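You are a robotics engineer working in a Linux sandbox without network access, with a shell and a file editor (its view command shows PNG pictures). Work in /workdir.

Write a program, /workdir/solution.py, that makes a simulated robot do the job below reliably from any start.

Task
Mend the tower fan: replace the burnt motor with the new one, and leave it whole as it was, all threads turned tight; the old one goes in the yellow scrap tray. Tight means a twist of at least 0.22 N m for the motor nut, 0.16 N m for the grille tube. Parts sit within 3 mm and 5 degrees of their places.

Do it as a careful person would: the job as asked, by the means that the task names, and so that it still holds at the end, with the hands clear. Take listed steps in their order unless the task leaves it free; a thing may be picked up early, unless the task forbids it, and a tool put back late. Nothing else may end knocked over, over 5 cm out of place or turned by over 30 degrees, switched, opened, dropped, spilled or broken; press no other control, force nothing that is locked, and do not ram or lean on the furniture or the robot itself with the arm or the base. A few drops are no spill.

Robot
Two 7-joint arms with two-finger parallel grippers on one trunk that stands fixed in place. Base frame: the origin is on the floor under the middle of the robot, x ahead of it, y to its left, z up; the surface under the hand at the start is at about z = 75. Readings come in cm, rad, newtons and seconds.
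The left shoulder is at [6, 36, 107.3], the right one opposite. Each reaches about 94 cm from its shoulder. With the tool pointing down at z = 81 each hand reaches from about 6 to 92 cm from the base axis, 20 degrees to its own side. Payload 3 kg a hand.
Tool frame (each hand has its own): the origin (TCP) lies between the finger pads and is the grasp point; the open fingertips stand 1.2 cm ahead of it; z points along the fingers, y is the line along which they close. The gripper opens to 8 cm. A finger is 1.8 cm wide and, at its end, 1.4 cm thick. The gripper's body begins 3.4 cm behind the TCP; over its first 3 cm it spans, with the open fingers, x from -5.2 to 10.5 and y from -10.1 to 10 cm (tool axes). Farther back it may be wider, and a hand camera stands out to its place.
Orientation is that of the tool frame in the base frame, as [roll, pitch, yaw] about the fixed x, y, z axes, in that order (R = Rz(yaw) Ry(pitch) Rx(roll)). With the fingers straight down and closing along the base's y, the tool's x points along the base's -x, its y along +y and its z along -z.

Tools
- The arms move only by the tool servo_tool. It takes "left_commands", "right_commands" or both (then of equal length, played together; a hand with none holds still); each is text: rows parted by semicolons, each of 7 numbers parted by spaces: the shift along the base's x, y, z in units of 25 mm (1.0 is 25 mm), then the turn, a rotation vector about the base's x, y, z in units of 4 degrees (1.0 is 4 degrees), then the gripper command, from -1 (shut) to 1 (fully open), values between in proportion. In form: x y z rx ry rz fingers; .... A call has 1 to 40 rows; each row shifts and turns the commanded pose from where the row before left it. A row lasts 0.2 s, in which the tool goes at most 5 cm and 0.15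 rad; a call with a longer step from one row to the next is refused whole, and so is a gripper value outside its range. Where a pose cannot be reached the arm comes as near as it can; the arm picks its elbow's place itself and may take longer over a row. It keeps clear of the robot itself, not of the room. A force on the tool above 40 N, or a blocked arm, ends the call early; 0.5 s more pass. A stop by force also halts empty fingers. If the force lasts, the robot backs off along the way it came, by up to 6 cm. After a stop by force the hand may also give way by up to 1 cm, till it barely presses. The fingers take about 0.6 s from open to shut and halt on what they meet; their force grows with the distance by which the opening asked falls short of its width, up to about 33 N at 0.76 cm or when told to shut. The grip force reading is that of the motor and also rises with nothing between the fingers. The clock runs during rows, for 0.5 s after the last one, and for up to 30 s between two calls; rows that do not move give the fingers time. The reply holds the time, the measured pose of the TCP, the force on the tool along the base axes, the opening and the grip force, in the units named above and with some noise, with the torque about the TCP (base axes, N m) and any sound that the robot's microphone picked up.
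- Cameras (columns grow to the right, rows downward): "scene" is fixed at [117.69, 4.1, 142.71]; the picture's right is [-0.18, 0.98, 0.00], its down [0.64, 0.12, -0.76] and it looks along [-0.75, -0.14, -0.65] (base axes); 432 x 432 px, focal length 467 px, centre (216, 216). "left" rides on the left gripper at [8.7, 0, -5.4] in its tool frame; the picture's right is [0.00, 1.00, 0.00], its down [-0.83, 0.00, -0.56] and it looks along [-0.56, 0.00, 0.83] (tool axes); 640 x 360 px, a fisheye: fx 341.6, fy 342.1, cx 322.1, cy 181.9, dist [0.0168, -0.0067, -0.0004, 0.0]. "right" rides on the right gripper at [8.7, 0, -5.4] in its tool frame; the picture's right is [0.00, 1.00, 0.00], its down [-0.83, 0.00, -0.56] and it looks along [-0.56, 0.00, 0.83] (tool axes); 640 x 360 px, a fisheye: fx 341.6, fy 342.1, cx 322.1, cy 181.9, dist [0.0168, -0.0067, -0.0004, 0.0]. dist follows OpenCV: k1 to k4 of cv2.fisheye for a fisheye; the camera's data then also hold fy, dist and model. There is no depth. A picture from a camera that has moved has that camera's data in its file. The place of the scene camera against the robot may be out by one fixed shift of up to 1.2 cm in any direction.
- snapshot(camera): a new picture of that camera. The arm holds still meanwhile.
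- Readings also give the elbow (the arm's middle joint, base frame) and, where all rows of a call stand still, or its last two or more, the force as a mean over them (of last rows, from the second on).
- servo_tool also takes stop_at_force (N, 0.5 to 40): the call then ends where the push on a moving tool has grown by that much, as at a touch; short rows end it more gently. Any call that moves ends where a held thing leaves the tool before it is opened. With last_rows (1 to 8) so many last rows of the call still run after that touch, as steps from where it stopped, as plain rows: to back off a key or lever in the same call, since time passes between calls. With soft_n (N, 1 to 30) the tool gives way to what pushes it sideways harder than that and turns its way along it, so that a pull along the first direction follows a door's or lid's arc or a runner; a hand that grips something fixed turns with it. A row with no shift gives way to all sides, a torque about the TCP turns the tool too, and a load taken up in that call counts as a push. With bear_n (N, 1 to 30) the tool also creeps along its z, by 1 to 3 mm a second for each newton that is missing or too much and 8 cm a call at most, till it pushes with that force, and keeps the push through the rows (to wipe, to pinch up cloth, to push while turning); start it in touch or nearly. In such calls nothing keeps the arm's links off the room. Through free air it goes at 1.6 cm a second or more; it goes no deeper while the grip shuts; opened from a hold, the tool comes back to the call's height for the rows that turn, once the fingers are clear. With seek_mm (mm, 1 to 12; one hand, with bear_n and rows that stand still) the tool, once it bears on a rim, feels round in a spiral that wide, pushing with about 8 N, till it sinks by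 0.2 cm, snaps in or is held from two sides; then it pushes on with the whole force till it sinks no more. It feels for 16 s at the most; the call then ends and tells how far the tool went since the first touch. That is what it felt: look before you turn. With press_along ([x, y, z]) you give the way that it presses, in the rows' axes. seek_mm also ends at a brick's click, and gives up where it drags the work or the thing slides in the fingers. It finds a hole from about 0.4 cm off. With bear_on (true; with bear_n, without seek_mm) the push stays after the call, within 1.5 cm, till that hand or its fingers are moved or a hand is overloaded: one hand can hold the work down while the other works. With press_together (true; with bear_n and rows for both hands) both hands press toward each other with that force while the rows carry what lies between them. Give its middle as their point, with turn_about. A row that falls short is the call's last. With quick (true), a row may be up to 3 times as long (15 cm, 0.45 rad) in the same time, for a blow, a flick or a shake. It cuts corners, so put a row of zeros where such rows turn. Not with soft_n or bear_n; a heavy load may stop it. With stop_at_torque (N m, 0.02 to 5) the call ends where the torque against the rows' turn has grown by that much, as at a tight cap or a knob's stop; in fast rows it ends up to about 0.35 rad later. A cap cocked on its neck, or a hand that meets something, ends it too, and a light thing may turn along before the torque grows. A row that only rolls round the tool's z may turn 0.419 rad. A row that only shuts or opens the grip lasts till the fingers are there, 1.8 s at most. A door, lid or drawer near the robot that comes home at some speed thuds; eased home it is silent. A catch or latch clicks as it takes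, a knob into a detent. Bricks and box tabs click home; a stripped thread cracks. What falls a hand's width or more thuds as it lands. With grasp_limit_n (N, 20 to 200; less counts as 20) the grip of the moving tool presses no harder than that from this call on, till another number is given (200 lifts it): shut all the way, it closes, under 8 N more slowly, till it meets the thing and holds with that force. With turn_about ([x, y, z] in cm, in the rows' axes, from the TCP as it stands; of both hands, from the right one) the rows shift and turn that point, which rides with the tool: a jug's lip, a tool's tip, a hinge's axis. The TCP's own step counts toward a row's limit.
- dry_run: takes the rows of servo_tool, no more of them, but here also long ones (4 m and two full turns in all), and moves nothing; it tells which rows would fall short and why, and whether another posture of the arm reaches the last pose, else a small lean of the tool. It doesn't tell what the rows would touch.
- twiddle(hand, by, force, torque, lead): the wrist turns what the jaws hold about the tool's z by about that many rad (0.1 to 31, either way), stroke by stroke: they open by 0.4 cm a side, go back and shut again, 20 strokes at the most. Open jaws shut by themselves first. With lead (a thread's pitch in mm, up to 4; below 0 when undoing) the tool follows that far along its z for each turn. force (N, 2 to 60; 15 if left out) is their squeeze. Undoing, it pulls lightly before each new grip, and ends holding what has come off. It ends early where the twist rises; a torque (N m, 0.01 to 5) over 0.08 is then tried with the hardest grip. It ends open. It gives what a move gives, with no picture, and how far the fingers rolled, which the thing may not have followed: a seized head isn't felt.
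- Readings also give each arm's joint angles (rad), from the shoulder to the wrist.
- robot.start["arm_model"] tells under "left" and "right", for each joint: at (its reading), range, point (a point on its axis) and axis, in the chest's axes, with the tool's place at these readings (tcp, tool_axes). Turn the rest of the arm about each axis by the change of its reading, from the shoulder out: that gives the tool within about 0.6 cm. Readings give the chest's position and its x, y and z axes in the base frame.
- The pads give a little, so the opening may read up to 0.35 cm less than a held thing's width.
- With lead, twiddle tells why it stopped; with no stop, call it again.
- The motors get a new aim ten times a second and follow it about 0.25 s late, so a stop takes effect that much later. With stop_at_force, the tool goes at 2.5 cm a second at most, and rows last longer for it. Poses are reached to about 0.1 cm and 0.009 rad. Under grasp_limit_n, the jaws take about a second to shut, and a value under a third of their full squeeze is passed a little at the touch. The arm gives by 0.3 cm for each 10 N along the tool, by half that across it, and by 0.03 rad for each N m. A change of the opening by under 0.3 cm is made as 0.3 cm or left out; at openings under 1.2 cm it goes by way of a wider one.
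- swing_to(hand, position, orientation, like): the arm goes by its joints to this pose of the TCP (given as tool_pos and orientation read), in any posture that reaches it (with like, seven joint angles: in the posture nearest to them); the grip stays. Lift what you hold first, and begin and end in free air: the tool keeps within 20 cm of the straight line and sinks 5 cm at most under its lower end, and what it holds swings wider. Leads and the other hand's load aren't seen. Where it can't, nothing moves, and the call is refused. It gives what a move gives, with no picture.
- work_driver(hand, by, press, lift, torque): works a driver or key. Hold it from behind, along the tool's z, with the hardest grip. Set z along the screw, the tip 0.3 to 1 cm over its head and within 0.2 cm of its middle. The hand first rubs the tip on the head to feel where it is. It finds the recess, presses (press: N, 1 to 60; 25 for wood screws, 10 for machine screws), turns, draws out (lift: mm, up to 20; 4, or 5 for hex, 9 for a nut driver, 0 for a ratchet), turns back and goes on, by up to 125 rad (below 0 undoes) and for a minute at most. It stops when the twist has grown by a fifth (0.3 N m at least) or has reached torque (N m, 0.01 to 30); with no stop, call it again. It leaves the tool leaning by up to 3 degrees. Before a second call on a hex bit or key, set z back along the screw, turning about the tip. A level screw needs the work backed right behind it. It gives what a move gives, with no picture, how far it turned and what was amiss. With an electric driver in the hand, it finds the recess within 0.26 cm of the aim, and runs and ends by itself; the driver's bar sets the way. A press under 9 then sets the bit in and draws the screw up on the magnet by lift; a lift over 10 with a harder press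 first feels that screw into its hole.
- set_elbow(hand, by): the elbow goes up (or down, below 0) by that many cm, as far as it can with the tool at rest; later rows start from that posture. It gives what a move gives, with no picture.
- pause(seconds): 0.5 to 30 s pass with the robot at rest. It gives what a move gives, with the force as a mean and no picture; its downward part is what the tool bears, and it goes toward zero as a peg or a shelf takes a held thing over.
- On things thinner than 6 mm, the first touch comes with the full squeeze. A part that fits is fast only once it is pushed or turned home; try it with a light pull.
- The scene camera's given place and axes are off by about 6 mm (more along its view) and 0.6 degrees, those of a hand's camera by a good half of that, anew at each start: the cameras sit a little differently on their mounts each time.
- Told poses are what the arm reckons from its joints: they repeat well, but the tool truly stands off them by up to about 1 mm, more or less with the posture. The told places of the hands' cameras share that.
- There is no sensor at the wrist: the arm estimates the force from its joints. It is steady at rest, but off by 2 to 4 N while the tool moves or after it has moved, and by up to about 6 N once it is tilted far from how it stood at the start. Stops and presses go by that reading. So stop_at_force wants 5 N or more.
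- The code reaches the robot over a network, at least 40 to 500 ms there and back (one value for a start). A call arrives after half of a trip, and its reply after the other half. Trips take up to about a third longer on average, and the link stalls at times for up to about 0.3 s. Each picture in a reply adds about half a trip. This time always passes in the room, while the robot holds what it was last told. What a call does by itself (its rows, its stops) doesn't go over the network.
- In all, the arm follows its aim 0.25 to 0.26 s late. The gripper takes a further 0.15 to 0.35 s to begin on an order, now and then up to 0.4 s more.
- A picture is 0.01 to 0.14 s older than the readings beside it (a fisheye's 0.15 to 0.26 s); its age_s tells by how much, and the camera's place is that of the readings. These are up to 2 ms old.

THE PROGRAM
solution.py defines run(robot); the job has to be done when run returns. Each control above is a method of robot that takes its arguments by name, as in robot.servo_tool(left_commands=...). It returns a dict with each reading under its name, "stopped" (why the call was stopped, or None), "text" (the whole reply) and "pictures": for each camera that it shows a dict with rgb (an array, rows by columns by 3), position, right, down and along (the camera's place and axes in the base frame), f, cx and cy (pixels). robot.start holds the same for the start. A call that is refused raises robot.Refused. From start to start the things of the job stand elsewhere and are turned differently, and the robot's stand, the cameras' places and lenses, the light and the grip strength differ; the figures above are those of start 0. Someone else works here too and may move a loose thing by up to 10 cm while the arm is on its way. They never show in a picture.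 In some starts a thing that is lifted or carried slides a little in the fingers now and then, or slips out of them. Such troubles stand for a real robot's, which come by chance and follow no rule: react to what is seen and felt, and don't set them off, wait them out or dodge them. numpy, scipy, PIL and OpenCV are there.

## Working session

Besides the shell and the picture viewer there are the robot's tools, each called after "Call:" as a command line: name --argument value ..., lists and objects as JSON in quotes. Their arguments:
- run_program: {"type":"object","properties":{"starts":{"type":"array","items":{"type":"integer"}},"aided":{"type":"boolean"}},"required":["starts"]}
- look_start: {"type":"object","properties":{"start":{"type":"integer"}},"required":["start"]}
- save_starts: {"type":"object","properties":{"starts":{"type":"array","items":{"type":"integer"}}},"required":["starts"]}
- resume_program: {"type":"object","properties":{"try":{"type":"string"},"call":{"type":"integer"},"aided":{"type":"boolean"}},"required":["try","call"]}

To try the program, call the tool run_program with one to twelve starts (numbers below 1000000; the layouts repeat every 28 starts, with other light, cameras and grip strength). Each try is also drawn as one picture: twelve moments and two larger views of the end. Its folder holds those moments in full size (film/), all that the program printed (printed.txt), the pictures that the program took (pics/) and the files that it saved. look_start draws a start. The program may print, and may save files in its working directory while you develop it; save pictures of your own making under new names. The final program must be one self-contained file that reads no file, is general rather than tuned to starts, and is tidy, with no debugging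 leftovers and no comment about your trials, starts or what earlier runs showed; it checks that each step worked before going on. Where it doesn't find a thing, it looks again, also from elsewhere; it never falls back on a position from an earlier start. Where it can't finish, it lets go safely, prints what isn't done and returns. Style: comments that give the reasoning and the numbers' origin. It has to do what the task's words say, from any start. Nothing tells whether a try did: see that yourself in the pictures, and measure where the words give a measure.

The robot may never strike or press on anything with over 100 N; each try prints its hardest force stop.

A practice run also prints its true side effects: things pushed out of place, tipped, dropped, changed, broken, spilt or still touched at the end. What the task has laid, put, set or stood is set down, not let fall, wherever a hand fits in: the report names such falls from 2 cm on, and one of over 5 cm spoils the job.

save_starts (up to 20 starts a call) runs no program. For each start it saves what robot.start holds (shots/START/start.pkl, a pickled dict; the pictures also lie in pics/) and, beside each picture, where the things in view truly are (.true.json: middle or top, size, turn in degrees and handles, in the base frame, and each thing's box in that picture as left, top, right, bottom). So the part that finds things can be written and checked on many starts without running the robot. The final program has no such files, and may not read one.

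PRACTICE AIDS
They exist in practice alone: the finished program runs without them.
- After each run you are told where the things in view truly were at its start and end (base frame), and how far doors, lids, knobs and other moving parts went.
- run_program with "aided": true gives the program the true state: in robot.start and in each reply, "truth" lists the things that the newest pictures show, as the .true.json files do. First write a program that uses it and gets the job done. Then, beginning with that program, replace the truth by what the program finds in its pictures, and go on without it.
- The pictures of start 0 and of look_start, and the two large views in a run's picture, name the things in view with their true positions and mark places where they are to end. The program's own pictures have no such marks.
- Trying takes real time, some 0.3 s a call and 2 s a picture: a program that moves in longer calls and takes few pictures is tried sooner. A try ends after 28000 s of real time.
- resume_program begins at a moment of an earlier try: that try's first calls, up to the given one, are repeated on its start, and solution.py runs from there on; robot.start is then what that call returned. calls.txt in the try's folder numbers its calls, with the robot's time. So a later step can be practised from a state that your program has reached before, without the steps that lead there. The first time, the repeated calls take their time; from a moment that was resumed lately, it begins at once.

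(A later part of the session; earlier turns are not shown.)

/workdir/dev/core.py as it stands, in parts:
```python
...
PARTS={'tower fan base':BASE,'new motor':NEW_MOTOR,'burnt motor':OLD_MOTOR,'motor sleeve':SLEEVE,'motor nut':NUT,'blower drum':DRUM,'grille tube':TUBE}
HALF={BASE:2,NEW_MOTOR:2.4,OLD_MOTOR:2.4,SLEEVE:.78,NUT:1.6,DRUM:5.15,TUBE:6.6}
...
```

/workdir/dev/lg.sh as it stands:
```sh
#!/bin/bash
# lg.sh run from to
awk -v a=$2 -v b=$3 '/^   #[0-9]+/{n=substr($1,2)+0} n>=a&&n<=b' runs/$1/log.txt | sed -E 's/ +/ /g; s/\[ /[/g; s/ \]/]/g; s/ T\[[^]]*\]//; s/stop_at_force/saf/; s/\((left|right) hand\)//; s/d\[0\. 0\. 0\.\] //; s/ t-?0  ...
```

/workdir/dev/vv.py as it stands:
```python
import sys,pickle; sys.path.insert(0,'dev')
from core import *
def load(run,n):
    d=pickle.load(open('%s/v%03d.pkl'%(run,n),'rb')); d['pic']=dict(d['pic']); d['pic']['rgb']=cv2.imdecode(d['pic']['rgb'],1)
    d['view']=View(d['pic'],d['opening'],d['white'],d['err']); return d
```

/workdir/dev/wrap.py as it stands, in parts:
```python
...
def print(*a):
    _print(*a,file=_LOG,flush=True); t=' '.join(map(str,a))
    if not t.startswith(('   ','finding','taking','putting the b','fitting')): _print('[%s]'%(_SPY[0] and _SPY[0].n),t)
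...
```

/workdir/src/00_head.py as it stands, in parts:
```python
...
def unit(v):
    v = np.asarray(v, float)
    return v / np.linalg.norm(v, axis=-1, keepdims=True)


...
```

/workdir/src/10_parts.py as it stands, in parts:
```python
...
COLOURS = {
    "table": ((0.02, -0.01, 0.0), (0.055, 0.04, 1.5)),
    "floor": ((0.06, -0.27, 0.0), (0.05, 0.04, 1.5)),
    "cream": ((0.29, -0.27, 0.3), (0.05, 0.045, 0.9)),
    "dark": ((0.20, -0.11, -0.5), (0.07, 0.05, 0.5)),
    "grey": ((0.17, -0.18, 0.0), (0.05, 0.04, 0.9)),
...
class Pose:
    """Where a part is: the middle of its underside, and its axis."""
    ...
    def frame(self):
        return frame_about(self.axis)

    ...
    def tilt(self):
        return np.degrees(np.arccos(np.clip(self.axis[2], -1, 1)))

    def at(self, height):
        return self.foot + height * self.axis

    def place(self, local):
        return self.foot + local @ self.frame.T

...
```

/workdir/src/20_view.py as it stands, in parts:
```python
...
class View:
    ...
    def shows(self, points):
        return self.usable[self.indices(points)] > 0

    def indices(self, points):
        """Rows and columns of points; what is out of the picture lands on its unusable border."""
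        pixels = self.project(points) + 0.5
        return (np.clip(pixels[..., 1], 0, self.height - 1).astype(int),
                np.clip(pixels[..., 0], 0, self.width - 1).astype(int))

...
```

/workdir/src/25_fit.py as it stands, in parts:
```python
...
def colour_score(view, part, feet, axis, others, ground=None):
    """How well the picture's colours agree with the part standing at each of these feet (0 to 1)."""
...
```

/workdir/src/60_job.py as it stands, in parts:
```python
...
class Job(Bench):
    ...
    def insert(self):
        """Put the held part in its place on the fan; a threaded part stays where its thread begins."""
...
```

View /workdir/v/a.png

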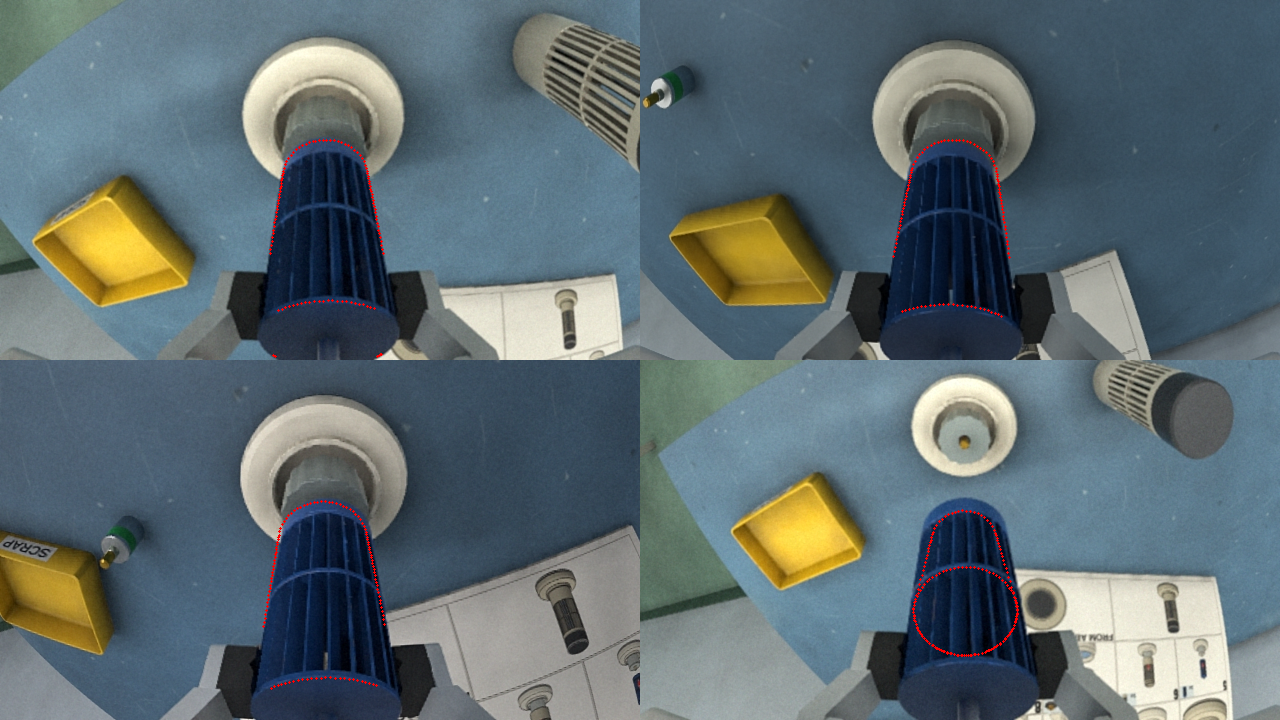

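```bash
cd /workdir && sed -i "s/cut -c1/sed -E 's\/head pan.*\/\/' | cut -c1/" dev/lg.sh; echo S10; dev/lg.sh 028_start10 150 215
```

```text
S10
 #150 273s(2) l n7 d[0. 0. 4.86] -> [74.28 -4.26 83.19] y-45.4 l-0.1 F[-1.3 1.1 0.1] w4.11 
 #151 look 
 sight burnt motor [74.19 -4.4 75.4] e0.92 c0.87 err[-0.01 -0.1 0.] tilt0 yaw-174.0
fitting the new motor
 #152 274s(1) l n1 -> [74.28 -4.25 83.18] y-45.4 l-0.1 F[-1.3 1.1 0.] w4.11 
 #153 275s(2) l n26 d[13.48 9.93 -0.38] t-125 -> [75.3 -3.38 83.22] y-55.3 l2.8 F[-0.6 1.7 -0.3] w4.11 left hand out of reach, approached as far as the arm can: row 3 (row 3: the arm is stre
 #154 look 
 sight new motor [88.33 5.47 75.] e0.95 c0.88 err[0.03 -0.03 0.] tilt0 yaw-74.0
 #155 277s(2) l n23 d[13.03 8.85 -0.42] t-115 -> [75.24 -3.17 83.2] y-57.1 l3.4 F[-0.2 2.2 0.3] w4.11 left hand out of reach, approached as far as the arm can: row 2 (row 2: the arm is stret
 #156 278s(3) l n34 d[13.09 8.64 -4.72] -> [75.49 -2.8 83.09] y-57.0 l3.4 F[-0.2 1.6 0.3] w4.11 saf=8 left hand out of reach, approached as far as the arm can: row 2 (row 2: the arm is stret
 #157 279s(1) l n1 -> [75.49 -2.8 83.08] y-57.0 l3.4 F[-0.1 1.5 0.3] w0.00 
again: the fingers closed to 0.0 cm, not on the new motor
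 #158 280s(1) l n1 -> [75.49 -2.8 83.08] y-57.0 l3.4 F[-0.1 1.5 0.3] w1.80 
 #159 283s(2) l n9 d[-0.87 0.49 7.] -> [74.58 -2.33 90.12] y-57.0 l3.4 F[-1. 1. -0.5] w1.80 
 #160 284s(1) l n1 -> [74.57 -2.33 90.11] y-57.0 l3.4 F[-0.8 1.1 -0.5] w4.22 
 #161 285s(3) l n29 d[13.76 7.8 -7.31] t-128 -> [75.35 -1.83 90.03] y-64.9 l5.5 F[-0.7 1.6 -0.9] w4.22 left hand out of reach, approached as far as the arm can: row 3 (row 3: the arm is stre
 #162 look 
 sight new motor [88.28 5.45 75.] e0.96 c0.94 err[-0.02 -0.05 0.] tilt0 yaw-74.0
 #163 286s(2) l n24 d[12.93 7.28 -7.23] t-120 -> [75.33 -1.61 89.99] y-66.7 l6.1 F[-0.4 2. -0.7] w4.22 left hand out of reach, approached as far as the arm can: row 2 (row 2: the arm is stre
 #164 287s(3) l n39 d[12.95 7.06 -11.51] -> [75.52 -1.26 89.65] y-66.6 l6.1 F[-0.7 2. 0.] w4.22 saf=8 left hand out of reach, approached as far as the arm can: row 2 (row 2: the arm is stret
 #165 289s(2) l n1 -> [75.52 -1.26 89.65] y-66.6 l6.1 F[-0.8 2.2 -0.1] w0.00 
again: the fingers closed to 0.0 cm, not on the new motor
 #166 290s(2) l n1 -> [75.52 -1.26 89.66] y-66.6 l6.1 F[-0.7 2.1 0.] w1.80 
 #167 292s(3) l n9 d[-1.32 0.71 7.] -> [74.16 -0.62 96.61] y-66.6 l6.1 F[0.4 0.5 -1.2] w1.80 
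 #168 293s(2) l n1 -> [74.16 -0.62 96.66] y-66.6 l6.1 F[0.3 0.6 -1.1] w4.22 
 #169 294s(3) l n29 d[14.12 6.07 -13.86] t-119 -> [74.97 -0.15 96.67] y-73.5 l7.9 F[0. 0. 0.1] w4.22 left hand out of reach, approached as far as the arm can: row 3 (row 3: the arm is stretc
 #170 look 
 sight new motor [88.23 5.43 75.] e0.99 c0.99 err[-0.07 -0.07 0.] tilt0 yaw-74.0
 #171 296s(2) l n23 d[13.26 5.58 -13.87] t-112 -> [75.02 0.02 96.28] y-76.1 l8.6 F[-0.5 0.5 -0.3] w4.22 left hand out of reach, approached as far as the arm can: row 2 (row 2: the arm is str
 #172 297s(3) l n40 d[11.49 4.71 -15.48] -> [75.24 0.16 95.88] y-76.0 l8.5 F[-1.6 1.1 0.8] w4.22 saf=8 left hand out of reach, approached as far as the arm can: row 2 (row 2: the arm is stre
 #173 298s(2) l n7 d[1.72 0.71 -2.32] -> [75.52 0.37 95.37] y-76.1 l8.3 F[0.6 1.1 0.9] w4.22 saf=8 left hand out of reach, approached as far as the arm can: row 2 (row 2: the arm is stretche
 #174 299s(2) l n1 -> [75.53 0.38 95.37] y-76.1 l8.3 F[0.5 1.2 0.8] w0.00 
again: the fingers closed to 0.0 cm, not on the new motor
 #175 300s(1) l n1 -> [75.53 0.38 95.37] y-76.1 l8.3 F[0.5 1.2 0.9] w1.80 
 #176 302s(3) l n9 d[-2.23 1.14 7.] -> [73.29 1.52 102.4] y-76.0 l8.6 F[0.6 1.3 -0.2] w1.80 
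 #177 304s(1) l n1 -> [73.29 1.52 102.41] y-76.0 l8.6 F[0.7 1.4 -0.2] w4.22 
 #178 305s(3) l n29 d[14.94 3.91 -19.61] t-109 -> [74.74 1.95 102.44] y-87.7 l11.6 F[0.3 -0.5 1.6] w4.22 left hand out of reach, approached as far as the arm can: row 3 (row 3: the arm is st
 #179 look 
 sight new motor [88.2 5.43 75.] e0.92 c0.96 err[-0.1 -0.07 0.] tilt0 yaw-74.0
 #180 310s(8) l n20 d[13.46 3.48 -19.64] t-98 -> [88.21 5.46 82.69] y174.7 l40.0 F[-0.7 0.5 0.2] w4.22 
 #181 312s(4) l n10 d[-0.01 -0.03 -4.21] -> [88.2 5.47 78.43] y174.7 l40.0 F[0.1 0.9 0.] w4.22 saf=8 
 #182 314s(5) l n1 -> [88.2 5.46 78.45] y174.6 l40.0 F[0.2 0.7 0.] w2.31 
 #183 316s(4) l n7 d[0. 0. 1.6] -> [88.21 5.45 80.07] y174.7 l40.0 F[-0.8 1.5 -0.6] w2.31 saf=15 
 #184 look 
 held new motor change [-0.07 -0. -0.01] 3.0deg e0.74 c0.84 fit err[-0.16 -0.13 -0.11] tilt0 yaw-74.0 nominal err[-0.06 -0.14 -0.08] tilt0 yaw-74.0
 #185 318s(7) l n7 d[0. 0. 5.] -> [88.21 5.43 85.11] y174.7 l40.0 F[-0.1 0.1 -0.9] w2.31 
 #186 look 
 held new motor change [-0.58 -0. 0.46] -3.8deg e0.83 c0.95 fit err[-0.17 -0.09 -0.85] tilt0 yaw-74.0 nominal err[-0.06 -0.1 -0.12] tilt0 yaw-74.0
again: the new motor slid in the fingers
 #187 324s(16) l n22 d[-26.11 -13.2 -4.35] t72 -> [62.19 -7.82 80.73] y-113.0 l35.5 F[-2.3 2. -1.8] w2.31 
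 #188 look 
 held new motor change [0.22 -0. -0.26] 6.3deg e0.75 c0.85 fit err[-0.13 -0.33 -0.5] tilt5 yaw-2.0 nominal err[-0.11 -0.3 -0.84] tilt5 yaw-2.0
again: the new motor slid in the fingers
 #189 326s(5) l n5 d[-0.16 -0.11 -0.28] -> [61.95 -7.85 80.42] y-113.2 l43.3 F[-1.2 1.4 -1.2] w2.31 
 #190 look 
 held new motor change [0.36 -0. -0.22] -6.5deg e0.72 c0.81 fit err[-0.02 -0.13 -0.1] tilt3 yaw-10.0 nominal err[-0.09 -0.3 -0.51] tilt3 yaw-10.0
again: the new motor slid in the fingers
 #191 328s(4) l n5 d[0.07 -0.11 -0.38] -> [62.04 -7.99 80.05] y-113.2 l35.0 F[-2.2 0.7 -0.6] w2.31 
 #192 look 
 held new motor change [0.01 0. -0.02] -1.6deg e0.68 c0.87 fit err[0.01 -0.09 -0.09] tilt5 yaw-10.0 nominal err[0. -0.11 -0.11] tilt5 yaw-10.0
 #193 330s(6) l n3 d[0. 0. -0.91] -> [62.06 -7.98 79.13] y-113.2 l35.0 F[-1.6 1.3 -0.2] w2.31 saf=8 
 #194 332s(5) l n13 d[0. 0. -1.39] -> [62.06 -7.97 78.56] y-113.2 l35.1 F[-1.9 0.5 1.1] w2.31 saf=5 stopped in row 8 : FORCE
 #195 333s(3) l n1 -> [62.06 -7.97 78.55] y-113.2 l35.1 F[-2.1 0.5 0.9] w4.22 
 #196 335s(1) l n6 d[0. 0. 4.25] -> [62.07 -7.97 82.79] y-113.2 l35.1 F[-2. 0.8 -0.5] w4.22 
 #197 336s(2) l n1 -> [62.07 -7.97 82.79] y-113.2 l35.1 F[-2. 0.8 -0.8] w4.22 
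 #198 340s(5) l n17 d[-0.03 -0.03 0.01] t75 -> [62.07 -8.02 82.83] y-38.0 l-0.3 F[-0.5 1. -0.6] w4.22 
 #199 look 
 sight new motor [61.95 -8.2 75.] e0.96 c0.95 err[-0.05 -0.1 0.] tilt0 yaw-10.0
 #200 341s(3) l n3 d[-0.12 -0.18 -0.03] -> [61.95 -8.15 82.8] y-38.1 l0.0 F[-0.1 0.4 -0.6] w4.22 
 #201 344s(5) l n11 d[0. -0.05 -4.9] -> [61.95 -8.23 77.89] y-38.1 l0.0 F[-0.4 0.6 1.] w4.22 saf=8 
 #202 346s(3) l n1 -> [61.95 -8.24 77.9] y-38.1 l0.0 F[-0.6 0.5 1.1] w2.31 
 #203 348s(5) l n7 d[0. 0. 1.6] -> [61.93 -8.25 79.46] y-38.1 l0.0 F[0.4 0.6 -0.8] w2.31 saf=15 
 #204 look 
 held new motor change [0.08 0. -0.21] 0.7deg e0.77 c0.87 fit err[-0.08 -0.1 0.05] tilt0 yaw-10.0 nominal err[-0.02 -0.14 -0.16] tilt0 yaw-10.0
 #205 350s(5) l n6 d[0. 0. 4.04] -> [61.95 -8.25 83.54] y-38.1 l0.0 F[-0.8 1.1 -1.3] w2.31 
 #206 look 
 held new motor change [0.1 0. -0.23] 1.0deg e0.91 c0.89 fit err[-0.04 -0.11 0.06] tilt0 yaw-10.0 nominal err[0.03 -0.17 -0.17] tilt0 yaw-10.0
 #207 354s(10) l n15 d[4.37 23.35 -0.04] t19 -> [66.22 15.11 83.54] y-19.3 l-0.2 F[-1.8 -0.1 -1.7] w2.31 
 #208 look 
 held new motor change [0.09 0. -0.22] 0.9deg e0.84 c0.95 fit err[-0.1 -0.06 0.06] tilt1 yaw9.0 nominal err[-0.02 -0.09 -0.16] tilt1 yaw9.0
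 sight base [66.3 15.07 75.] e0.99 c0.98 err[-0. -0.13 0.] tilt0 yaw-148.0
 #209 355s(5) l n3 d[0.08 -0.06 -0.04] -> [66.29 15.09 83.54] y-19.3 l-0.1 F[-1.2 0.4 -2.1] w2.31 
 #210 357s(6) l n6 d[0.03 -0.02 -1.24] -> [66.39 15.06 82.29] y-19.3 l-0.1 F[-0.7 -0.7 -1.2] w2.31 
 #211 359s(7) l n16 d[-0.07 0.01 -2.19] -> [66.42 15.09 81.72] y-19.3 l-0.1 F[-0.6 -0.2 -1.] w2.31 saf=6 stopped in row 7 : FORCE
 #212 361s(6) l n8 -> [66.41 15.12 80.5] y-19.3 l-0.1 F[-4. 0.6 6.7] w2.31 press_along=[0, 0, -1] bear_n=7 
 #213 363s(6) l n1 -> [66.41 15.12 80.51] y-19.3 l-0.1 F[-0.5 -1.1 -0.2] w4.11 
 #214 365s(6) l n8 d[0. 0. 5.35] -> [66.36 15.02 85.49] y-19.3 l-0.1 F[-0.9 1.1 -1.5] w4.11 
 #215 look 
 sight base [66.31 15.04 75.] e0.95 c0.93 err[-0.09 -0.06 0.] tilt0 yaw-148.0
 sight new motor [66.29 15.03 77.69] e0.86 c0.96 err[-0.11 -0.07 0.09] tilt0 yaw9.0
fitting the motor sleeve
```

```bash
cd /workdir && echo S7; dev/lg.sh 028_start7 180 240
```

```text
S7
 #180 335s(2) r n7 d[0. 0. 4.95] -> [77.54 -12.82 83.16] y3.1 l0.1 F[-0.6 -1.1 -0.1] w4.15 
 #181 look 
 sight burnt motor [77.58 -12.79 75.4] e0.91 c0.87 err[-0.02 0.11 0.] tilt0 yaw-8.0
fitting the new motor
 #182 336s(1) r n1 -> [77.55 -12.82 83.15] y3.1 l0.1 F[-0.7 -1.1 -0.2] w4.15 
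 #183 339s(5) r n39 d[7.31 14.41 -0.35] t202 -> [79.38 -8.82 83.14] y60.2 l8.4 F[-0.4 -0.7 -0.5] w4.15 right hand out of reach, approached as far as the arm can: row 11 (row 11: the arm is s
 #184 look 
 sight new motor None e0.25 c0.00 FAILED
 #185 343s(8) r n17 d[-4. 5.89 22.86] t-35 -> [75.34 -2.94 106.05] y25.5 l0.2 F[-0.3 -1.5 0.5] w4.15 
 #186 look 
 sight base [76.5 12.33 75.] e0.99 c0.98 err[0. 0.13 0.] tilt0 yaw-33.0
again: the new motor was not where it was expected
 #187 347s(4) r n1 -> [75.34 -2.95 106.05] y25.5 l0.2 F[-0.3 -1.4 0.4] w5.95 
 #188 351s(8) r n18 d[-33.34 -26.92 8.26] t-16 -> [41.91 -29.9 114.38] y9.6 l-0.1 F[1.2 0.1 0.8] w5.95 
 #189 352s(1) l n1 -> [41.95 29.85 114.35] y-9.3 l0.0 F[0.3 0.7 -0.3] w4.15 
 #190 360s(13) l n40 d[43.07 -28.31 -23.23] t-194 -> [85.03 1.5 91.1] y156.3 l30.0 F[1. 0.3 -2.] w4.15 
 #191 362s(4) l n5 d[0. 0. -8.32] -> [85.05 1.52 82.74] y156.3 l30.1 F[1. 0. -0.2] w4.15 
 #192 look 
 sight new motor [84.9 1.54 75.] e0.77 c0.89 err[-0.1 0.04 0.] tilt0 yaw45.0
 #193 363s(2) l n3 d[-0.15 0.02 0.06] -> [84.87 1.5 82.88] y156.3 l29.9 F[0.6 -0.2 -1.1] w4.15 
 #194 366s(7) l n11 d[0.03 0.04 -4.53] -> [84.92 1.53 78.32] y156.3 l29.9 F[-0.2 0.5 -1.2] w4.15 saf=8 
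 #195 367s(3) l n1 -> [84.92 1.53 78.33] y156.3 l29.9 F[0. 0.6 -1.] w2.34 
 #196 369s(4) l n7 d[0. 0. 1.6] -> [84.89 1.55 80.] y156.3 l29.9 F[-0.1 -0.2 -2.7] w2.34 saf=15 
 #197 look 
 held new motor change [0.1 -0.01 -0.] -0.5deg e0.79 c0.89 fit err[-0.17 0.02 -0.08] tilt0 yaw45.0 nominal err[-0.25 0.05 -0.13] tilt0 yaw45.0
 #198 371s(5) l n6 d[0. 0. 4.] -> [84.9 1.52 83.95] y156.2 l29.9 F[0.9 0.2 -2.7] w2.34 
 #199 look 
 held new motor change [0.06 0. 0.01] -0.8deg e0.75 c0.88 fit err[-0.19 0. -0.06] tilt0 yaw45.0 nominal err[-0.25 0.03 -0.09] tilt0 yaw45.0
 #200 376s(10) l n40 d[-3.89 27.34 0.] t233 -> [83.29 12.28 84.03] y-111.9 l29.9 F[0.5 -1.1 -1.4] w2.34 left hand out of reach, approached as far as the arm can: row 17 (row 17: the arm is s
 #201 376s(2) l n16 d[-1.01 7.11 -4.02] t61 -> [83.13 12.49 83.92] y-110.8 l29.9 F[0.5 -1.6 -1.2] w2.34 left hand out of reach, approached as far as the arm can: row 1 (row 1: the arm is str
 #202 look 
 held new motor change [0.14 -0. -0.03] -0.4deg e0.78 c0.92 fit err[-0.18 -0.02 -0.03] tilt0 yaw138.0 nominal err[-0.22 -0.12 -0.13] tilt0 yaw138.0
 #203 378s(5) l n11 d[0. 0. -4.89] -> [82.93 12.55 81.06] y-110.9 l29.9 F[-0.6 -1.6 -0.3] w2.34 saf=8 left hand out of reach, approached as far as the arm can: row 7 (row 7: the arm is stret
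 #204 383s(11) l n30 d[0. 0. -3.43] -> [82.7 12.51 79.1] y-110.9 l29.9 F[1.6 -1.3 0.1] w2.34 saf=5 stopped in row 21 : FORCE
again: something is under the new motor
 #205 385s(6) l n7 d[-0.48 0.15 4.83] -> [82.23 12.73 83.9] y-110.9 l29.8 F[1.2 -0.6 -0.7] w2.34 
 #206 look 
 held new motor change [0.14 -0.01 -0.03] -0.4deg e0.85 c0.91 fit err[-0.18 0.04 -0.04] tilt0 yaw138.0 nominal err[-0.2 -0.06 -0.14] tilt0 yaw138.0
 #207 387s(6) l n40 d[-2.23 23.25 -3.97] t201 -> [82.01 13.8 83.95] y-102.3 l29.8 F[0.6 -1.5 -1.2] w2.34 left hand out of reach, approached as far as the arm can: row 3 (row 3: the arm is st
 #208 look 
 held new motor change [0.22 -0.01 -0.09] -0.0deg e0.83 c0.82 fit err[-0.11 0.05 0.07] tilt0 yaw147.0 nominal err[-0.13 -0.1 -0.11] tilt0 yaw147.0
 #209 389s(8) l n11 d[0. 0. -4.92] -> [81.8 13.82 80.96] y-102.3 l29.8 F[-0.2 -0.3 -0.3] w2.34 saf=8 left hand out of reach, approached as far as the arm can: row 8 (row 8: the arm is stretc
 #210 391s(4) l n29 d[0. 0. -3.33] -> [81.81 13.82 80.95] y-102.4 l29.8 F[0.1 0. 0.1] w2.34 saf=5 stopped in row 4 : FORCE
again: something is under the new motor
 #211 392s(3) l n40 d[-1.81 22.16 -1.02] t192 -> [80.66 15.32 83.89] y-92.5 l29.8 F[0.9 -1. -0.9] w2.34 left hand out of reach, approached as far as the arm can: row 5 (row 5: the arm is str
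 #212 393s(1) l n1 -> [80.66 15.3 83.9] y-92.5 l29.8 F[0.5 -1.2 -1.3] w2.34 
 #213 look 
 held new motor change [0.23 -0.01 -0.09] -0.0deg e0.80 c0.87 fit err[-0.21 0.06 0.07] tilt1 yaw156.0 nominal err[-0.2 -0.09 -0.13] tilt1 yaw156.0
 #214 396s(6) l n11 d[0. 0. -4.87] -> [80.49 15.36 80.91] y-92.2 l29.7 F[1. -1.1 -0.2] w2.34 saf=8 left hand out of reach, approached as far as the arm can: row 8 (row 8: the arm is stretche
 #215 397s(4) l n29 d[0. 0. -3.28] -> [80.47 15.35 80.91] y-92.2 l29.7 F[0.9 -1.3 -0.3] w2.34 saf=5 stopped in row 4 : FORCE
again: something is under the new motor
 #216 399s(4) l n6 d[-0.96 0.27 4.] -> [79.53 15.59 84.93] y-92.1 l29.8 F[-0.6 -0.7 -1.6] w2.34 
 #217 look 
 held new motor change [0.09 0.02 -0.01] -0.9deg e0.80 c0.86 fit err[-0.09 -0.03 -0.09] tilt1 yaw157.0 nominal err[-0.11 -0.11 -0.14] tilt1 yaw157.0
 #218 401s(7) l n37 d[0.47 20.39 -5.] t182 -> [79.37 16.96 84.94] y-80.8 l29.6 F[1.1 -2.6 -1.2] w2.34 left hand out of reach, approached as far as the arm can: row 4 (row 4: the arm is stret
 #219 look 
 held new motor change [0.19 -0.03 -0.15] -4.4deg e0.75 c0.95 fit err[-0.14 0.01 0.14] tilt1 yaw168.0 nominal err[-0.09 -0.11 -0.08] tilt1 yaw168.0
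 #220 404s(8) l n13 d[0. 0. -5.91] -> [79.15 17.04 80.92] y-80.9 l29.6 F[-0.4 -1.4 0.6] w2.34 saf=8 left hand out of reach, approached as far as the arm can: row 10 (row 10: the arm is stret
 #221 405s(5) l n29 d[0. 0. -3.29] -> [79.16 16.98 80.93] y-81.0 l29.5 F[0.2 -3.2 0.3] w2.34 saf=5 stopped in row 3 : FORCE
again: something is under the new motor
 #222 407s(3) l n6 d[-0.97 0.25 4.] -> [78.17 17.24 84.92] y-81.0 l29.6 F[0.6 -0.4 -0.9] w2.34 
 #223 look 
 held new motor change [0.07 -0.01 -0.05] -3.1deg e0.69 c0.93 fit err[-0.19 0.04 -0.06] tilt2 yaw168.0 nominal err[-0.16 -0.03 -0.14] tilt2 yaw168.0
 #224 409s(5) l n35 d[1.83 18.74 -4.99] t171 -> [78.13 18.42 84.91] y-70.7 l29.5 F[0.3 -1.7 -0.3] w2.34 left hand out of reach, approached as far as the arm can: row 3 (row 3: the arm is str
 #225 look 
 held new motor change [0.22 -0.01 -0.09] 0.8deg e0.78 c0.92 fit err[-0.16 0.08 0.06] tilt2 yaw178.0 nominal err[-0.1 -0.06 -0.13] tilt2 yaw178.0
 #226 412s(6) l n13 d[0. 0. -5.88] -> [77.89 18.55 80.06] y-70.7 l29.5 F[-0.2 -1.7 0.5] w2.34 saf=8 left hand out of reach, approached as far as the arm can: row 11 (row 11: the arm is stret
 #227 416s(10) l n22 d[0. 0. -2.43] -> [77.77 18.47 78.37] y-70.8 l29.4 F[-0.1 -0.8 0.6] w2.34 saf=5 stopped in row 18 : FORCE
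 #228 417s(1) l n1 -> [77.77 18.47 78.37] y-70.8 l29.4 F[0.1 -0.3 -0.3] w4.14 
 #229 419s(3) l n6 d[-0.49 0.12 4.43] -> [77.42 18.67 82.82] y-70.8 l29.4 F[-0.7 -1.9 -1.5] w4.14 
 #230 420s(1) l n1 -> [77.42 18.67 82.81] y-70.8 l29.4 F[-0.5 -1.8 -1.5] w4.14 
 #231 423s(3) l n12 d[0.37 -0.25 -0.01] t-33 -> [77.79 18.35 82.81] y-103.7 l-0.1 F[-0.5 0.3 -0.1] w4.14 
 #232 look 
 sight new motor [77.61 18.55 75.] e0.90 c0.98 err[-0.19 0.05 0.] tilt0 yaw178.0
 #233 424s(2) l n3 d[-0.18 0.2 -0.01] -> [77.6 18.56 82.78] y-103.7 l0.0 F[0.2 -0.5 -0.3] w4.14 
 #234 427s(3) l n11 d[0.01 -0.01 -4.88] -> [77.59 18.56 77.91] y-103.7 l-0.1 F[-0.5 0.6 0.7] w4.14 saf=8 
 #235 428s(6) l n1 -> [77.59 18.56 77.91] y-103.7 l-0.1 F[-0.5 0.6 0.5] w2.35 
 #236 430s(5) l n7 d[0. 0. 1.6] -> [77.6 18.56 79.49] y-103.7 l-0.0 F[0. 0.4 -1.9] w2.35 saf=15 
 #237 look 
 held new motor change [0.1 -0. -0.27] 1.3deg e0.78 c0.96 fit err[-0.14 0.14 0.12] tilt0 yaw178.0 nominal err[-0.16 0.06 -0.14] tilt0 yaw178.0
 #238 433s(7) l n10 d[0. 0. 9.02] -> [77.57 18.57 88.53] y-103.7 l-0.1 F[0.5 0.5 -1.5] w2.35 
 #239 look 
 held new motor change [0.11 -0.01 -0.28] 1.4deg e0.88 c0.95 fit err[-0.16 0.08 0.09] tilt0 yaw178.0 nominal err[-0.17 -0.01 -0.18] tilt0 yaw178.0
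 #240 438s(15) l n20 d[-1.13 -6.22 -5.02] t85 -> [76.49 12.37 83.52] y-19.1 l-0.1 F[-0.4 0.3 -0.9] w2.35 
```

```bash
cd /workdir && python3 - <<'E'
import re,glob,numpy as np
for f in sorted(glob.glob('runs/02[5-8]*/log.txt')):
    n=0;k=0
    for l in open(f):
        m=re.match(r'   #(\d+)',l)
        if m:n=int(m.group(1))
        if 'left the tool' in l or 'thud' in l: print(f[5:18],n,l[-120:].strip())
        m=re.search(r'held (.*?) (change|FAILED).*nominal err\[(.*?)\] tilt(\d+)',l)
        if m:
            k+=1; e=np.array(m.group(3).split(),float)
            if abs(e).max()>0.35 or int(m.group(4))>2: print(f[5:18],n,m.group(1),e,m.group(4))
    print(f,k)
E
echo S9; dev/lg.sh 028_start9 148 166 | grep -v ' n1 '; dev/lg.sh 028_start9 183 196| grep -v ' n1 '; echo S16;  dev/lg.sh 028_start16 190 202| grep -v ' n1 '
```

```text
runs/027_start1/log.txt 32
runs/027_start3/log.txt 28
runs/027_start4/log.txt 29
runs/027_start8/log.txt 66
028_start10/l 188 new motor [-0.11 -0.3  -0.84] 5
028_start10/l 190 new motor [-0.09 -0.3  -0.51] 3
028_start10/l 192 new motor [ 0.   -0.11 -0.11] 5
runs/028_start10/log.txt 32
runs/028_start14/log.txt 27
runs/028_start16/log.txt 36
runs/028_start17/log.txt 33
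runs/028_start20/log.txt 0
028_start23/l 65 blower drum [ 1.68 -0.64 -4.06] 0
028_start23/l 67 blower drum [ 0.62  0.07 -4.43] 16
028_start23/l 69 blower drum [ 0.13 -0.2  -3.66] 2
runs/028_start23/log.txt 7
028_start7/lo 48 grille tube [-0.36  0.03 -0.16] 0
028_start7/lo 63 blower drum [-0.4   0.02 -0.07] 0
028_start7/lo 65 blower drum [-0.39  0.05 -0.07] 0
028_start7/lo 112 motor nut [-0.43  0.1  -0.04] 0
028_start7/lo 114 motor nut [-0.4   0.09 -0.05] 0
028_start7/lo 129 motor sleeve [-0.35  0.06 -0.22] 3
028_start7/lo 131 motor sleeve [-0.26  0.11 -0.12] 4
028_start7/lo 144 burnt motor [-0.38  0.06 -0.15] 1
028_start7/lo 337 blower drum [-0.37  0.15 -0.16] 1
028_start7/lo 339 blower drum [-0.42  0.09 -0.13] 0
runs/028_start7/log.txt 42
028_start9/lo 65 blower drum [ 0.42 -0.19  0.17] 8
028_start9/lo 190 new motor [-0.01  0.05  0.96] 0
runs/028_start9/log.txt 32
S9
 #148 283s(3) l n13 d[0. 0. -1.43] -> [62.05 -1.97 78.02] y-34.3 l-0.1 F[0.5 -0.2 0.4] w2.33 saf=5 stopped in row 8 : FORCE
 #150 286s(3) l n7 d[0. 0. 4.78] -> [62.01 -2.01 82.83] y-34.3 l-0.1 F[1.6 -2.2 -1.9] w4.14 
 #151 291s(6) l n23 d[-20.02 31.88 31.48] t25 -> [41.96 29.88 114.23] y-9.8 l0.2 F[0.8 -1.7 -0.4] w4.14 
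 #152 300s(11) r n40 d[20.05 27.97 -19.61] t202 -> [62.02 -1.85 94.64] y-149.0 l-0.2 F[-0.4 -1.7 0.3] w7.99 
 #154 look 
 #155 306s(7) r n21 d[0.22 0.14 -7.96] t-90 -> [62.31 -1.73 86.7] y121.8 l-0.0 F[0. -0.3 -0.9] w7.99 
 #156 look 
 #157 311s(6) r n21 d[-0.16 -0.45 8.] t-91 -> [62.13 -2.15 94.66] y31.0 l0.0 F[-1.6 -2.4 -1.] w7.99 
 #158 look 
 #159 316s(13) r n21 d[-0.52 0.07 -7.96] t-90 -> [61.57 -2.14 86.74] y-58.8 l0.0 F[-1. -1.4 -1.4] w7.99 
 #160 look 
 calibrated right [-0.16 0.08 -0.29 0.17 -0.2 -0.02] err[-0.08 -0. 0.] tilt0 yaw-104.0
 #162 323s(10) r n20 d[0.36 0.25 -3.93] t90 -> [61.99 -1.85 82.77] y31.4 l0.1 F[-2. -1.3 -1.6] w4.22 
 #163 look NOTICED burnt motor [61.92 -1.9 75.]->[63.87 6.53 75.] 
 sight burnt motor [63.88 6.52 75.] e0.65 c0.66 err[-0.12 0.02 0.] tilt0 yaw-106.0
again: the burnt motor has been moved
 #165 327s(3) r n9 d[0. 0. 7.] -> [62. -1.93 89.81] y31.4 l0.3 F[0.6 -1. -1.2] w5.99 
 #184 362s(8) r n18 d[-1.23 13.63 -0.38] t85 -> [78.45 -5.76 82.86] y67.6 l0.2 F[-1. -2.3 -1.1] w4.14 
 #185 look 
 sight new motor [78.25 -5.33 75.] e0.92 c0.95 err[-0.05 0.07 0.] tilt0 yaw-17.0
 #186 364s(3) r n3 d[-0.2 0.43 -0.06] -> [78.2 -5.33 82.81] y67.6 l0.1 F[-0.8 -2.7 -1.5] w4.14 
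 #187 367s(4) r n11 d[0.05 -0. -4.91] -> [78.34 -5.35 77.82] y67.6 l0.1 F[0. -1.1 1.5] w4.14 saf=8 
 #189 370s(4) r n7 d[0. 0. 1.6] -> [78.32 -5.37 79.47] y67.6 l0.1 F[0.6 -0.8 0.1] w2.29 saf=15 
 #190 look 
 held new motor change [0.07 0.03 0.95] 0.1deg e0.83 c0.83 fit err[-0.07 0. 0.01] tilt0 yaw-14.0 nominal err[-0.01 0.05 0.96] tilt0 yaw-14.0
again: the new motor slid in the fingers
 #191 375s(12) r n16 d[-16.23 -6.62 0.9] t-44 -> [62.07 -11.99 80.42] y23.5 l0.0 F[0.4 -1.4 -1.] w2.29 
 #192 look 
 held new motor change [0.04 0.01 -0.03] 0.0deg e0.84 c0.91 fit err[-0.14 0.03 0.09] tilt0 yaw-58.0 nominal err[-0.11 0.04 0.06] tilt0 yaw-58.0
 #193 376s(3) r n3 d[0. 0. -0.95] -> [62.11 -11.99 79.42] y23.5 l0.0 F[-0.6 -1.4 -0.3] w2.29 saf=8 
 #194 379s(5) r n13 d[0. 0. -1.35] -> [62.12 -11.93 78.8] y23.5 l0.0 F[-0.9 -2. 0.7] w2.29 saf=5 stopped in row 9 : FORCE
 #196 382s(2) r n6 d[0. 0. 3.98] -> [62.05 -11.99 82.75] y23.5 l0.0 F[-0.3 -2.6 -2.2] w4.18 
S16
 #190 414s(15) l n26 d[-19.4 -27.52 -10.96] t-55 -> [58.11 -18.01 79.48] y-75.8 l0.0 F[1. -1. -1.7] w2.37 
 #191 look 
 held new motor change [0.16 -0. -0.25] 1.4deg e0.88 c0.93 fit err[0.11 0.15 0.08] tilt1 yaw123.0 nominal err[0.15 0. -0.18] tilt1 yaw123.0
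 #192 416s(4) l n3 d[0. 0. -0.91] -> [58.08 -17.99 78.59] y-75.8 l0.0 F[0.8 -0.4 -0.5] w2.37 saf=8 
 #193 418s(7) l n13 d[0. 0. -1.42] -> [58.11 -18.03 77.84] y-75.8 l0.0 F[-0.8 -0.3 1.] w2.37 saf=5 stopped in row 10 : FORCE
 #195 422s(3) l n7 d[0. 0. 4.96] -> [58.09 -18.04 82.8] y-75.8 l0.3 F[1.5 0.2 -0.3] w4.16 
 #196 428s(10) l n27 d[-16.1 47.94 31.51] t66 -> [41.95 29.9 114.24] y-9.9 l-0.2 F[0. -0.3 -0.6] w4.16 
 #198 433s(8) r n17 d[16.09 11.86 -31.47] t10 -> [58.11 -18.01 82.78] y19.0 l0.1 F[-1. 0.3 1.1] w4.14 
 #199 look NOTICED new motor [58.1 -17.99 75.]->[63.21 -15.03 75.] 
 sight new motor [63.21 -15.03 75.] e0.91 c0.91 err[0.01 0.07 0.] tilt0 yaw116.0
again: the new motor has been moved
 #201 438s(5) r n9 d[0. 0. 7.] -> [58.07 -17.99 89.83] y19.0 l0.1 F[0.4 1.4 -1.3] w5.93 
```

```bash
cd /workdir && cat > dev/tw.py <<'E'
import re,sys,glob
for f in sorted(sum([glob.glob('runs/%s/log.txt'%a) for a in sys.argv[1:]],[])):
    print(f); sec=''; out=[]; 
    for l in open(f):
        if not l.startswith('   '):
            if out: print('  ',sec[:22],' '.join(out))
            sec=l.strip(); out=[]
        if not('nut' in sec or 'tube' in sec): continue
        m=re.search(r' t(-?\d+) -> \[(.*?)\].*T\[(.*?)\] w(\S+) bear_n=(\d+)',l)
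        if m and sec.startswith('fit'): out.append('%s:%s'%(m.group(1),m.group(3).split()[2])+('(z%s w%s)'%(m.group(2).split()[2],m.group(4)) if m.group(1)=='-20' else ''))
        if 'pop' in l or 'snap' in l: out+=re.findall('pop|snap',l)
        m=re.search(r'sight (base|motor nut|grille tube) .*yaw(\S+)',l)
        if m: out.append('<%s%d>'%(m.group(1)[0],float(m.group(2))))
    if out: print('  ',sec[:22],' '.join(out))
E
python3 dev/tw.py '028*'
```

```text
runs/028_start10/log.txt
   taking off the grille  <b-149> <g-149> <b-149> <g-28> <b-149> <g-28> <g-13>
   taking off the motor n <b-149> <m-149> <b-149> <m41> <b-149> <m41> <m14>
   fitting the motor nut <m14> <b-148> <b-149> <m40> <b-149> <m40> 0:0.02 -227:0. 0:0. -227:0.03 0:0.05 -227:-0.02 0:-0.09 -227:0.01 0:0. -172:0.05 -20:0.38(z80.48 w4.35) -5:0.52 -5:0.49 <b-156> <m12>
   fitting the grille tub <g-13> <b-156> <b-156> <g-29> <b-156> <g-29> 0:-0.06 -258:0.13 0:0.01 -258:0.05 0:-0.05 -203:0.13 -20:0.6(z89.57 w5.61) -5:0.77 -5:0.49 0:-0.09 <b-178> <g-52>
runs/028_start14/log.txt
   taking off the grille  <b170> <g170> <b172> <g-8> <b172> <g-8> <g2>
   taking off the motor n <b172> <m172> <b173> <m5> <b173> <m5> <m16>
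   fitting the motor nut <m16> <b173> <b173> <m5> <b173> <m5> 0:0.07 -227:0.19 0:0.27 -227:0.14 0:0.15 -227:0.16 0:0.24 -227:0.08 0:0.07 -172:0.19 -20:0.3(z80.3 w4.41) -5:0.2 -5:0.62 -5:0.57 -5:0.57 <b172> <m-12>
   fitting the grille tub <g2> <b172> <b172> <g-7> <b172> <g-7> 0:0.1 -258:0.21 0:0.13 -258:0.14 0:0.19 -203:0.24 -20:0.22(z89.48 w5.70) -5:0.68 -5:0.7 0:0.11 <b165> <g-15>
runs/028_start16/log.txt
   taking off the grille  <b-122> <g-122> pop snap <b-118> <g61> <b-118> <g61> <g73>
   taking off the motor n <b-118> <m-118> <b-117> <m51> <b-117> <m51> <m37>
   fitting the motor nut <m37> <b-117> <b-117> <m52> <b-117> <m52> 0:0.04 -227:0.13 0:0.07 -227:0.01 0:0.05 -227:-0.02 0:0.07 -227:0.01 0:0.14 -172:0.07 -20:0.22(z80.21 w4.32) -5:0.53 -5:0.54 <b-121> <m30>
   fitting the grille tub <g73> <b-121> <b-121> <g61> <b-121> <g61> 0:0.07 -258:0. 0:0.07 -258:0.02 0:0.14 -203:0.21 -20:0.63(z89.42 w5.66) -5:0.61 -5:0.73 0:0.1 <b-130> <g51>
runs/028_start17/log.txt
   taking off the grille  <b-57> <g-57> <b-56> <g83> <b-56> <g83> pop snap <g80>
   taking off the motor n <b-56> <m-56> <b-55> <m141> <b-55> <m141> <m178>
   fitting the motor nut <m178> <b-55> <b-55> <m-146> <b-55> <m-146> 0:-0.06 -227:-0.01 0:-0.01 -227:-0.02 0:-0.01 -227:-0.11 0:0.1 -227:-0.01 0:-0.04 -172:0.06 -20:0.37(z80.42 w4.42) -5:0.54 -5:0.19 <b-61> <m-170>
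   fitting the grille tub <g80> <b-61> <b-61> <g85> <b-61> <g85> 0:-0.03 -258:-0.15 0:-0.12 -258:-0.04 0:-0.16 pop -203:0.18 -20:0.38(z89.52 w5.59) snap -5:0.42 -5:0.66 0:-0.26 <b-86> <g60>
runs/028_start20/log.txt
   taking off the grille  <b-5> <g-5> <b1> <g167>
runs/028_start23/log.txt
   taking off the grille  <b-30> <g-30> <b-24> <g118> <b-24> <g118> <g132>
runs/028_start7/log.txt
   taking off the grille  <b-33> <g-33> <b-32> <g123> <b-32> <g123> <g135>
   taking off the motor n <b-32> <m-32> <b-33> <m162> <b-33> <m162> <m142>
   fitting the motor nut <m142> <b-33> <b-33> <m162> <b-33> <m162> 0:-0.15 -227:-0.18 0:0.1 -227:-0.01 0:-0.01 -227:-0.13 0:0.03 -227:-0.09 0:0.08 -172:0.05 -20:0.5(z80.43 w4.37) -5:0.52 -5:0.4 <b-37> <m141>
   fitting the grille tub <g135> <b-37> <b-37> <g123> <b-37> <g123> 0:-0.03 -258:-0.02 0:0. -258:0.15 0:0.01 -203:0.24 -20:0.53(z89.51 w5.62) -5:0.55 -5:0.66 0:0.14 <b-53> <g106>
runs/028_start9/log.txt
   taking off the grille  <b-96> <g-96> <b-90> <g14> <b-90> <g14> <g16>
   taking off the motor n <b-90> <m-90> <b-88> <m106> <b-88> <m106> <m97>
   fitting the motor nut <m97> <b-89> <b-88> <m105> <b-88> <m105> 0:0.09 -227:0.18 0:0.06 -227:0.13 0:0.14 -227:0.1 0:0.19 -227:0.15 0:0.17 -172:0.08 -20:0.12(z80.44 w4.44) -5:0.32 -5:0.42 -5:0.66 -5:0.38 <b-94> <m68>
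   fitting the grille tub <g16> <b-94> <b-94> <g13> <b-94> <g13> 0:0.26 -258:0.1 0:0.2 -258:0.25 0:0.16 -203:0.45 -20:0.56(z89.5 w5.62) -5:0.48 -5:0.62 0:0.35 <b-114> <g-8>
```

```bash
cd /workdir && cat > dev/heldset.py <<'E'
import sys; sys.path.insert(0,'dev')
from vv import *
BYNAME={p.name:p for p in PARTS.values()}
def heldset(pats=('027*','028*'),only=None):
    for run in sorted(sum([glob.glob('runs/'+a) for a in pats],[])):
        for f in sorted(glob.glob(run+'/v*.pkl')):
            raw=pickle.load(open(f,'rb'))
            if not raw['held'] or (only and only not in raw['held'][0]): continue
            part=BYNAME[raw['held'][0]]; t=[t for t in raw['truth'] if PARTS.get(t['name']) is part]
            if not t or t[0].get('tilt',0)>2: continue
            d=load(run,int(f[-7:-4])); v=d['view']
            hold=Pose(d['held'][1],d['held'][2]); w=Pose(v.tool_pos+v.tool_rot@hold.foot,v.tool_rot@hold.axis)
            e=w.at(HALF[part])-t[0]['centre']
            if np.abs(e).max()>0.45 or w.tilt>3: continue
            yield run[5:]+':'+f[-7:-4],part,hold,v
E
python3 - <<'E'
import sys; sys.path.insert(0,'dev')
from heldset import *
import collections
out=collections.defaultdict(list); sc=collections.defaultdict(list)
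for name,part,hold,v in heldset():
    w=Pose(v.tool_pos+v.tool_rot@hold.foot,v.tool_rot@hold.axis)
    sc[part.name].append(colour_score(v,part,w.foot[None],w.axis,{})[0])
    for i,(colour,points,normals) in enumerate(part.patches):
        p=w.place(points); seen=((unit(v.eye-p)*(normals@w.frame.T)).sum(1)>0.2)&v.shows(p)
        if seen.sum()>2: r,c=v.indices(p[seen]); out[part.name,i,colour].append(v.colours[r,c])
for k,a in sc.items(): print(k,len(a),np.percentile(a,[0,5,50]))
for k,a in sorted(out.items()): a=np.vstack(a); print(k,np.percentile(a,8,axis=0),np.median(a,0),np.percentile(a,92,axis=0),COLOURS[k[2]])
E
```

```text
grille tube 92 [0.66 0.75 0.89]
blower drum 51 [0.39 0.45 0.63]
motor nut 60 [0.66 0.82 0.95]
motor sleeve 54 [0.79 0.81 0.94]
burnt motor 48 [0.67 0.7  0.87]
new motor 49 [0.8  0.84 0.92]
('blower drum', 0, 'blue') [-0.73  0.26 -1.65] [-0.44  0.38 -0.77] [-0.12  0.55 -0.28] ((-0.28, 0.38, -0.5), (0.22, 0.18, 1.5))
('blower drum', 1, 'blue') [-0.79  0.35 -2.08] [-0.55  0.46 -1.24] [-0.3   0.64 -0.73] ((-0.28, 0.38, -0.5), (0.22, 0.18, 1.5))
('blower drum', 2, 'blue') [-0.15  0.14 -0.82] [-0.03  0.22 -0.64] [ 0.07  0.29 -0.47] ((-0.28, 0.38, -0.5), (0.22, 0.18, 1.5))
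('burnt motor', 0, 'soot') [ 0.31 -1.12 -1.92] [ 0.58 -0.56 -1.65] [ 0.74 -0.24 -1.28] ((0.55, -0.85, -1.55), (0.35, 0.9, 0.55))
('burnt motor', 1, 'red') [ 1.06 -0.79 -1.33] [ 1.27 -0.29 -1.1 ] [ 1.43 -0.12 -0.84] ((0.95, -0.75, -1.1), (0.28, 0.85, 0.7))
('burnt motor', 2, 'burnt') [ 0.48 -0.8  -2.1 ] [ 0.55 -0.48 -1.7 ] [ 0.64 -0.37 -1.33] ((0.6, -0.8, -1.3), (0.15, 0.6, 0.65))
('grille tube', 0, 'cream') [ 0.24 -0.27  0.14] [ 0.29 -0.25  0.38] [ 0.31 -0.21  0.63] ((0.29, -0.27, 0.3), (0.05, 0.045, 0.9))
('grille tube', 1, 'cream') [ 0.26 -0.29  0.03] [ 0.29 -0.27  0.33] [ 0.31 -0.23  0.58] ((0.29, -0.27, 0.3), (0.05, 0.045, 0.9))
('grille tube', 2, 'dark') [ 0.12 -0.16 -1.05] [ 0.2  -0.11 -0.81] [ 0.25 -0.05 -0.56] ((0.2, -0.11, -0.5), (0.07, 0.05, 0.5))
('grille tube', 3, 'dark') [ 0.2  -0.17 -1.01] [ 0.22 -0.13 -0.73] [ 0.26 -0.1  -0.17] ((0.2, -0.11, -0.5), (0.07, 0.05, 0.5))
('motor nut', 0, 'grey') [ 0.12 -0.2  -0.4 ] [ 0.16 -0.17 -0.18] [ 0.19 -0.13  0.1 ] ((0.17, -0.18, 0.0), (0.05, 0.04, 0.9))
('motor nut', 1, 'grey') [ 0.17 -0.2  -0.48] [ 0.19 -0.18 -0.3 ] [ 0.22 -0.15 -0.03] ((0.17, -0.18, 0.0), (0.05, 0.04, 0.9))
('motor sleeve', 0, 'orange') [ 0.79 -1.5  -0.87] [ 0.89 -1.21 -0.53] [ 0.94 -0.75 -0.27] ((0.83, -0.97, -0.2), (0.17, 0.4, 1.0))
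('motor sleeve', 1, 'orange') [ 0.76 -0.92 -0.65] [ 0.81 -0.73 -0.46] [ 0.87 -0.6  -0.23] ((0.83, -0.97, -0.2), (0.17, 0.4, 1.0))
('new motor', 0, 'green') [-1.03 -0.88 -1.01] [-0.85 -0.81 -0.69] [-0.37 -0.36 -0.45] ((-0.65, -0.55, -0.7), (0.45, 0.3, 1.2))
('new motor', 1, 'brass') [ 0.33 -1.42 -1.14] [ 0.39 -1.12 -0.81] [ 0.49 -0.71 -0.2 ] ((0.38, -1.1, -0.6), (0.17, 0.55, 1.0))
('new motor', 2, 'steel') [ 0.18 -0.46 -0.79] [ 0.23 -0.18 -0.03] [ 0.32 -0.13  0.67] ((0.22, -0.17, 0.3), (0.08, 0.08, 0.7))
```

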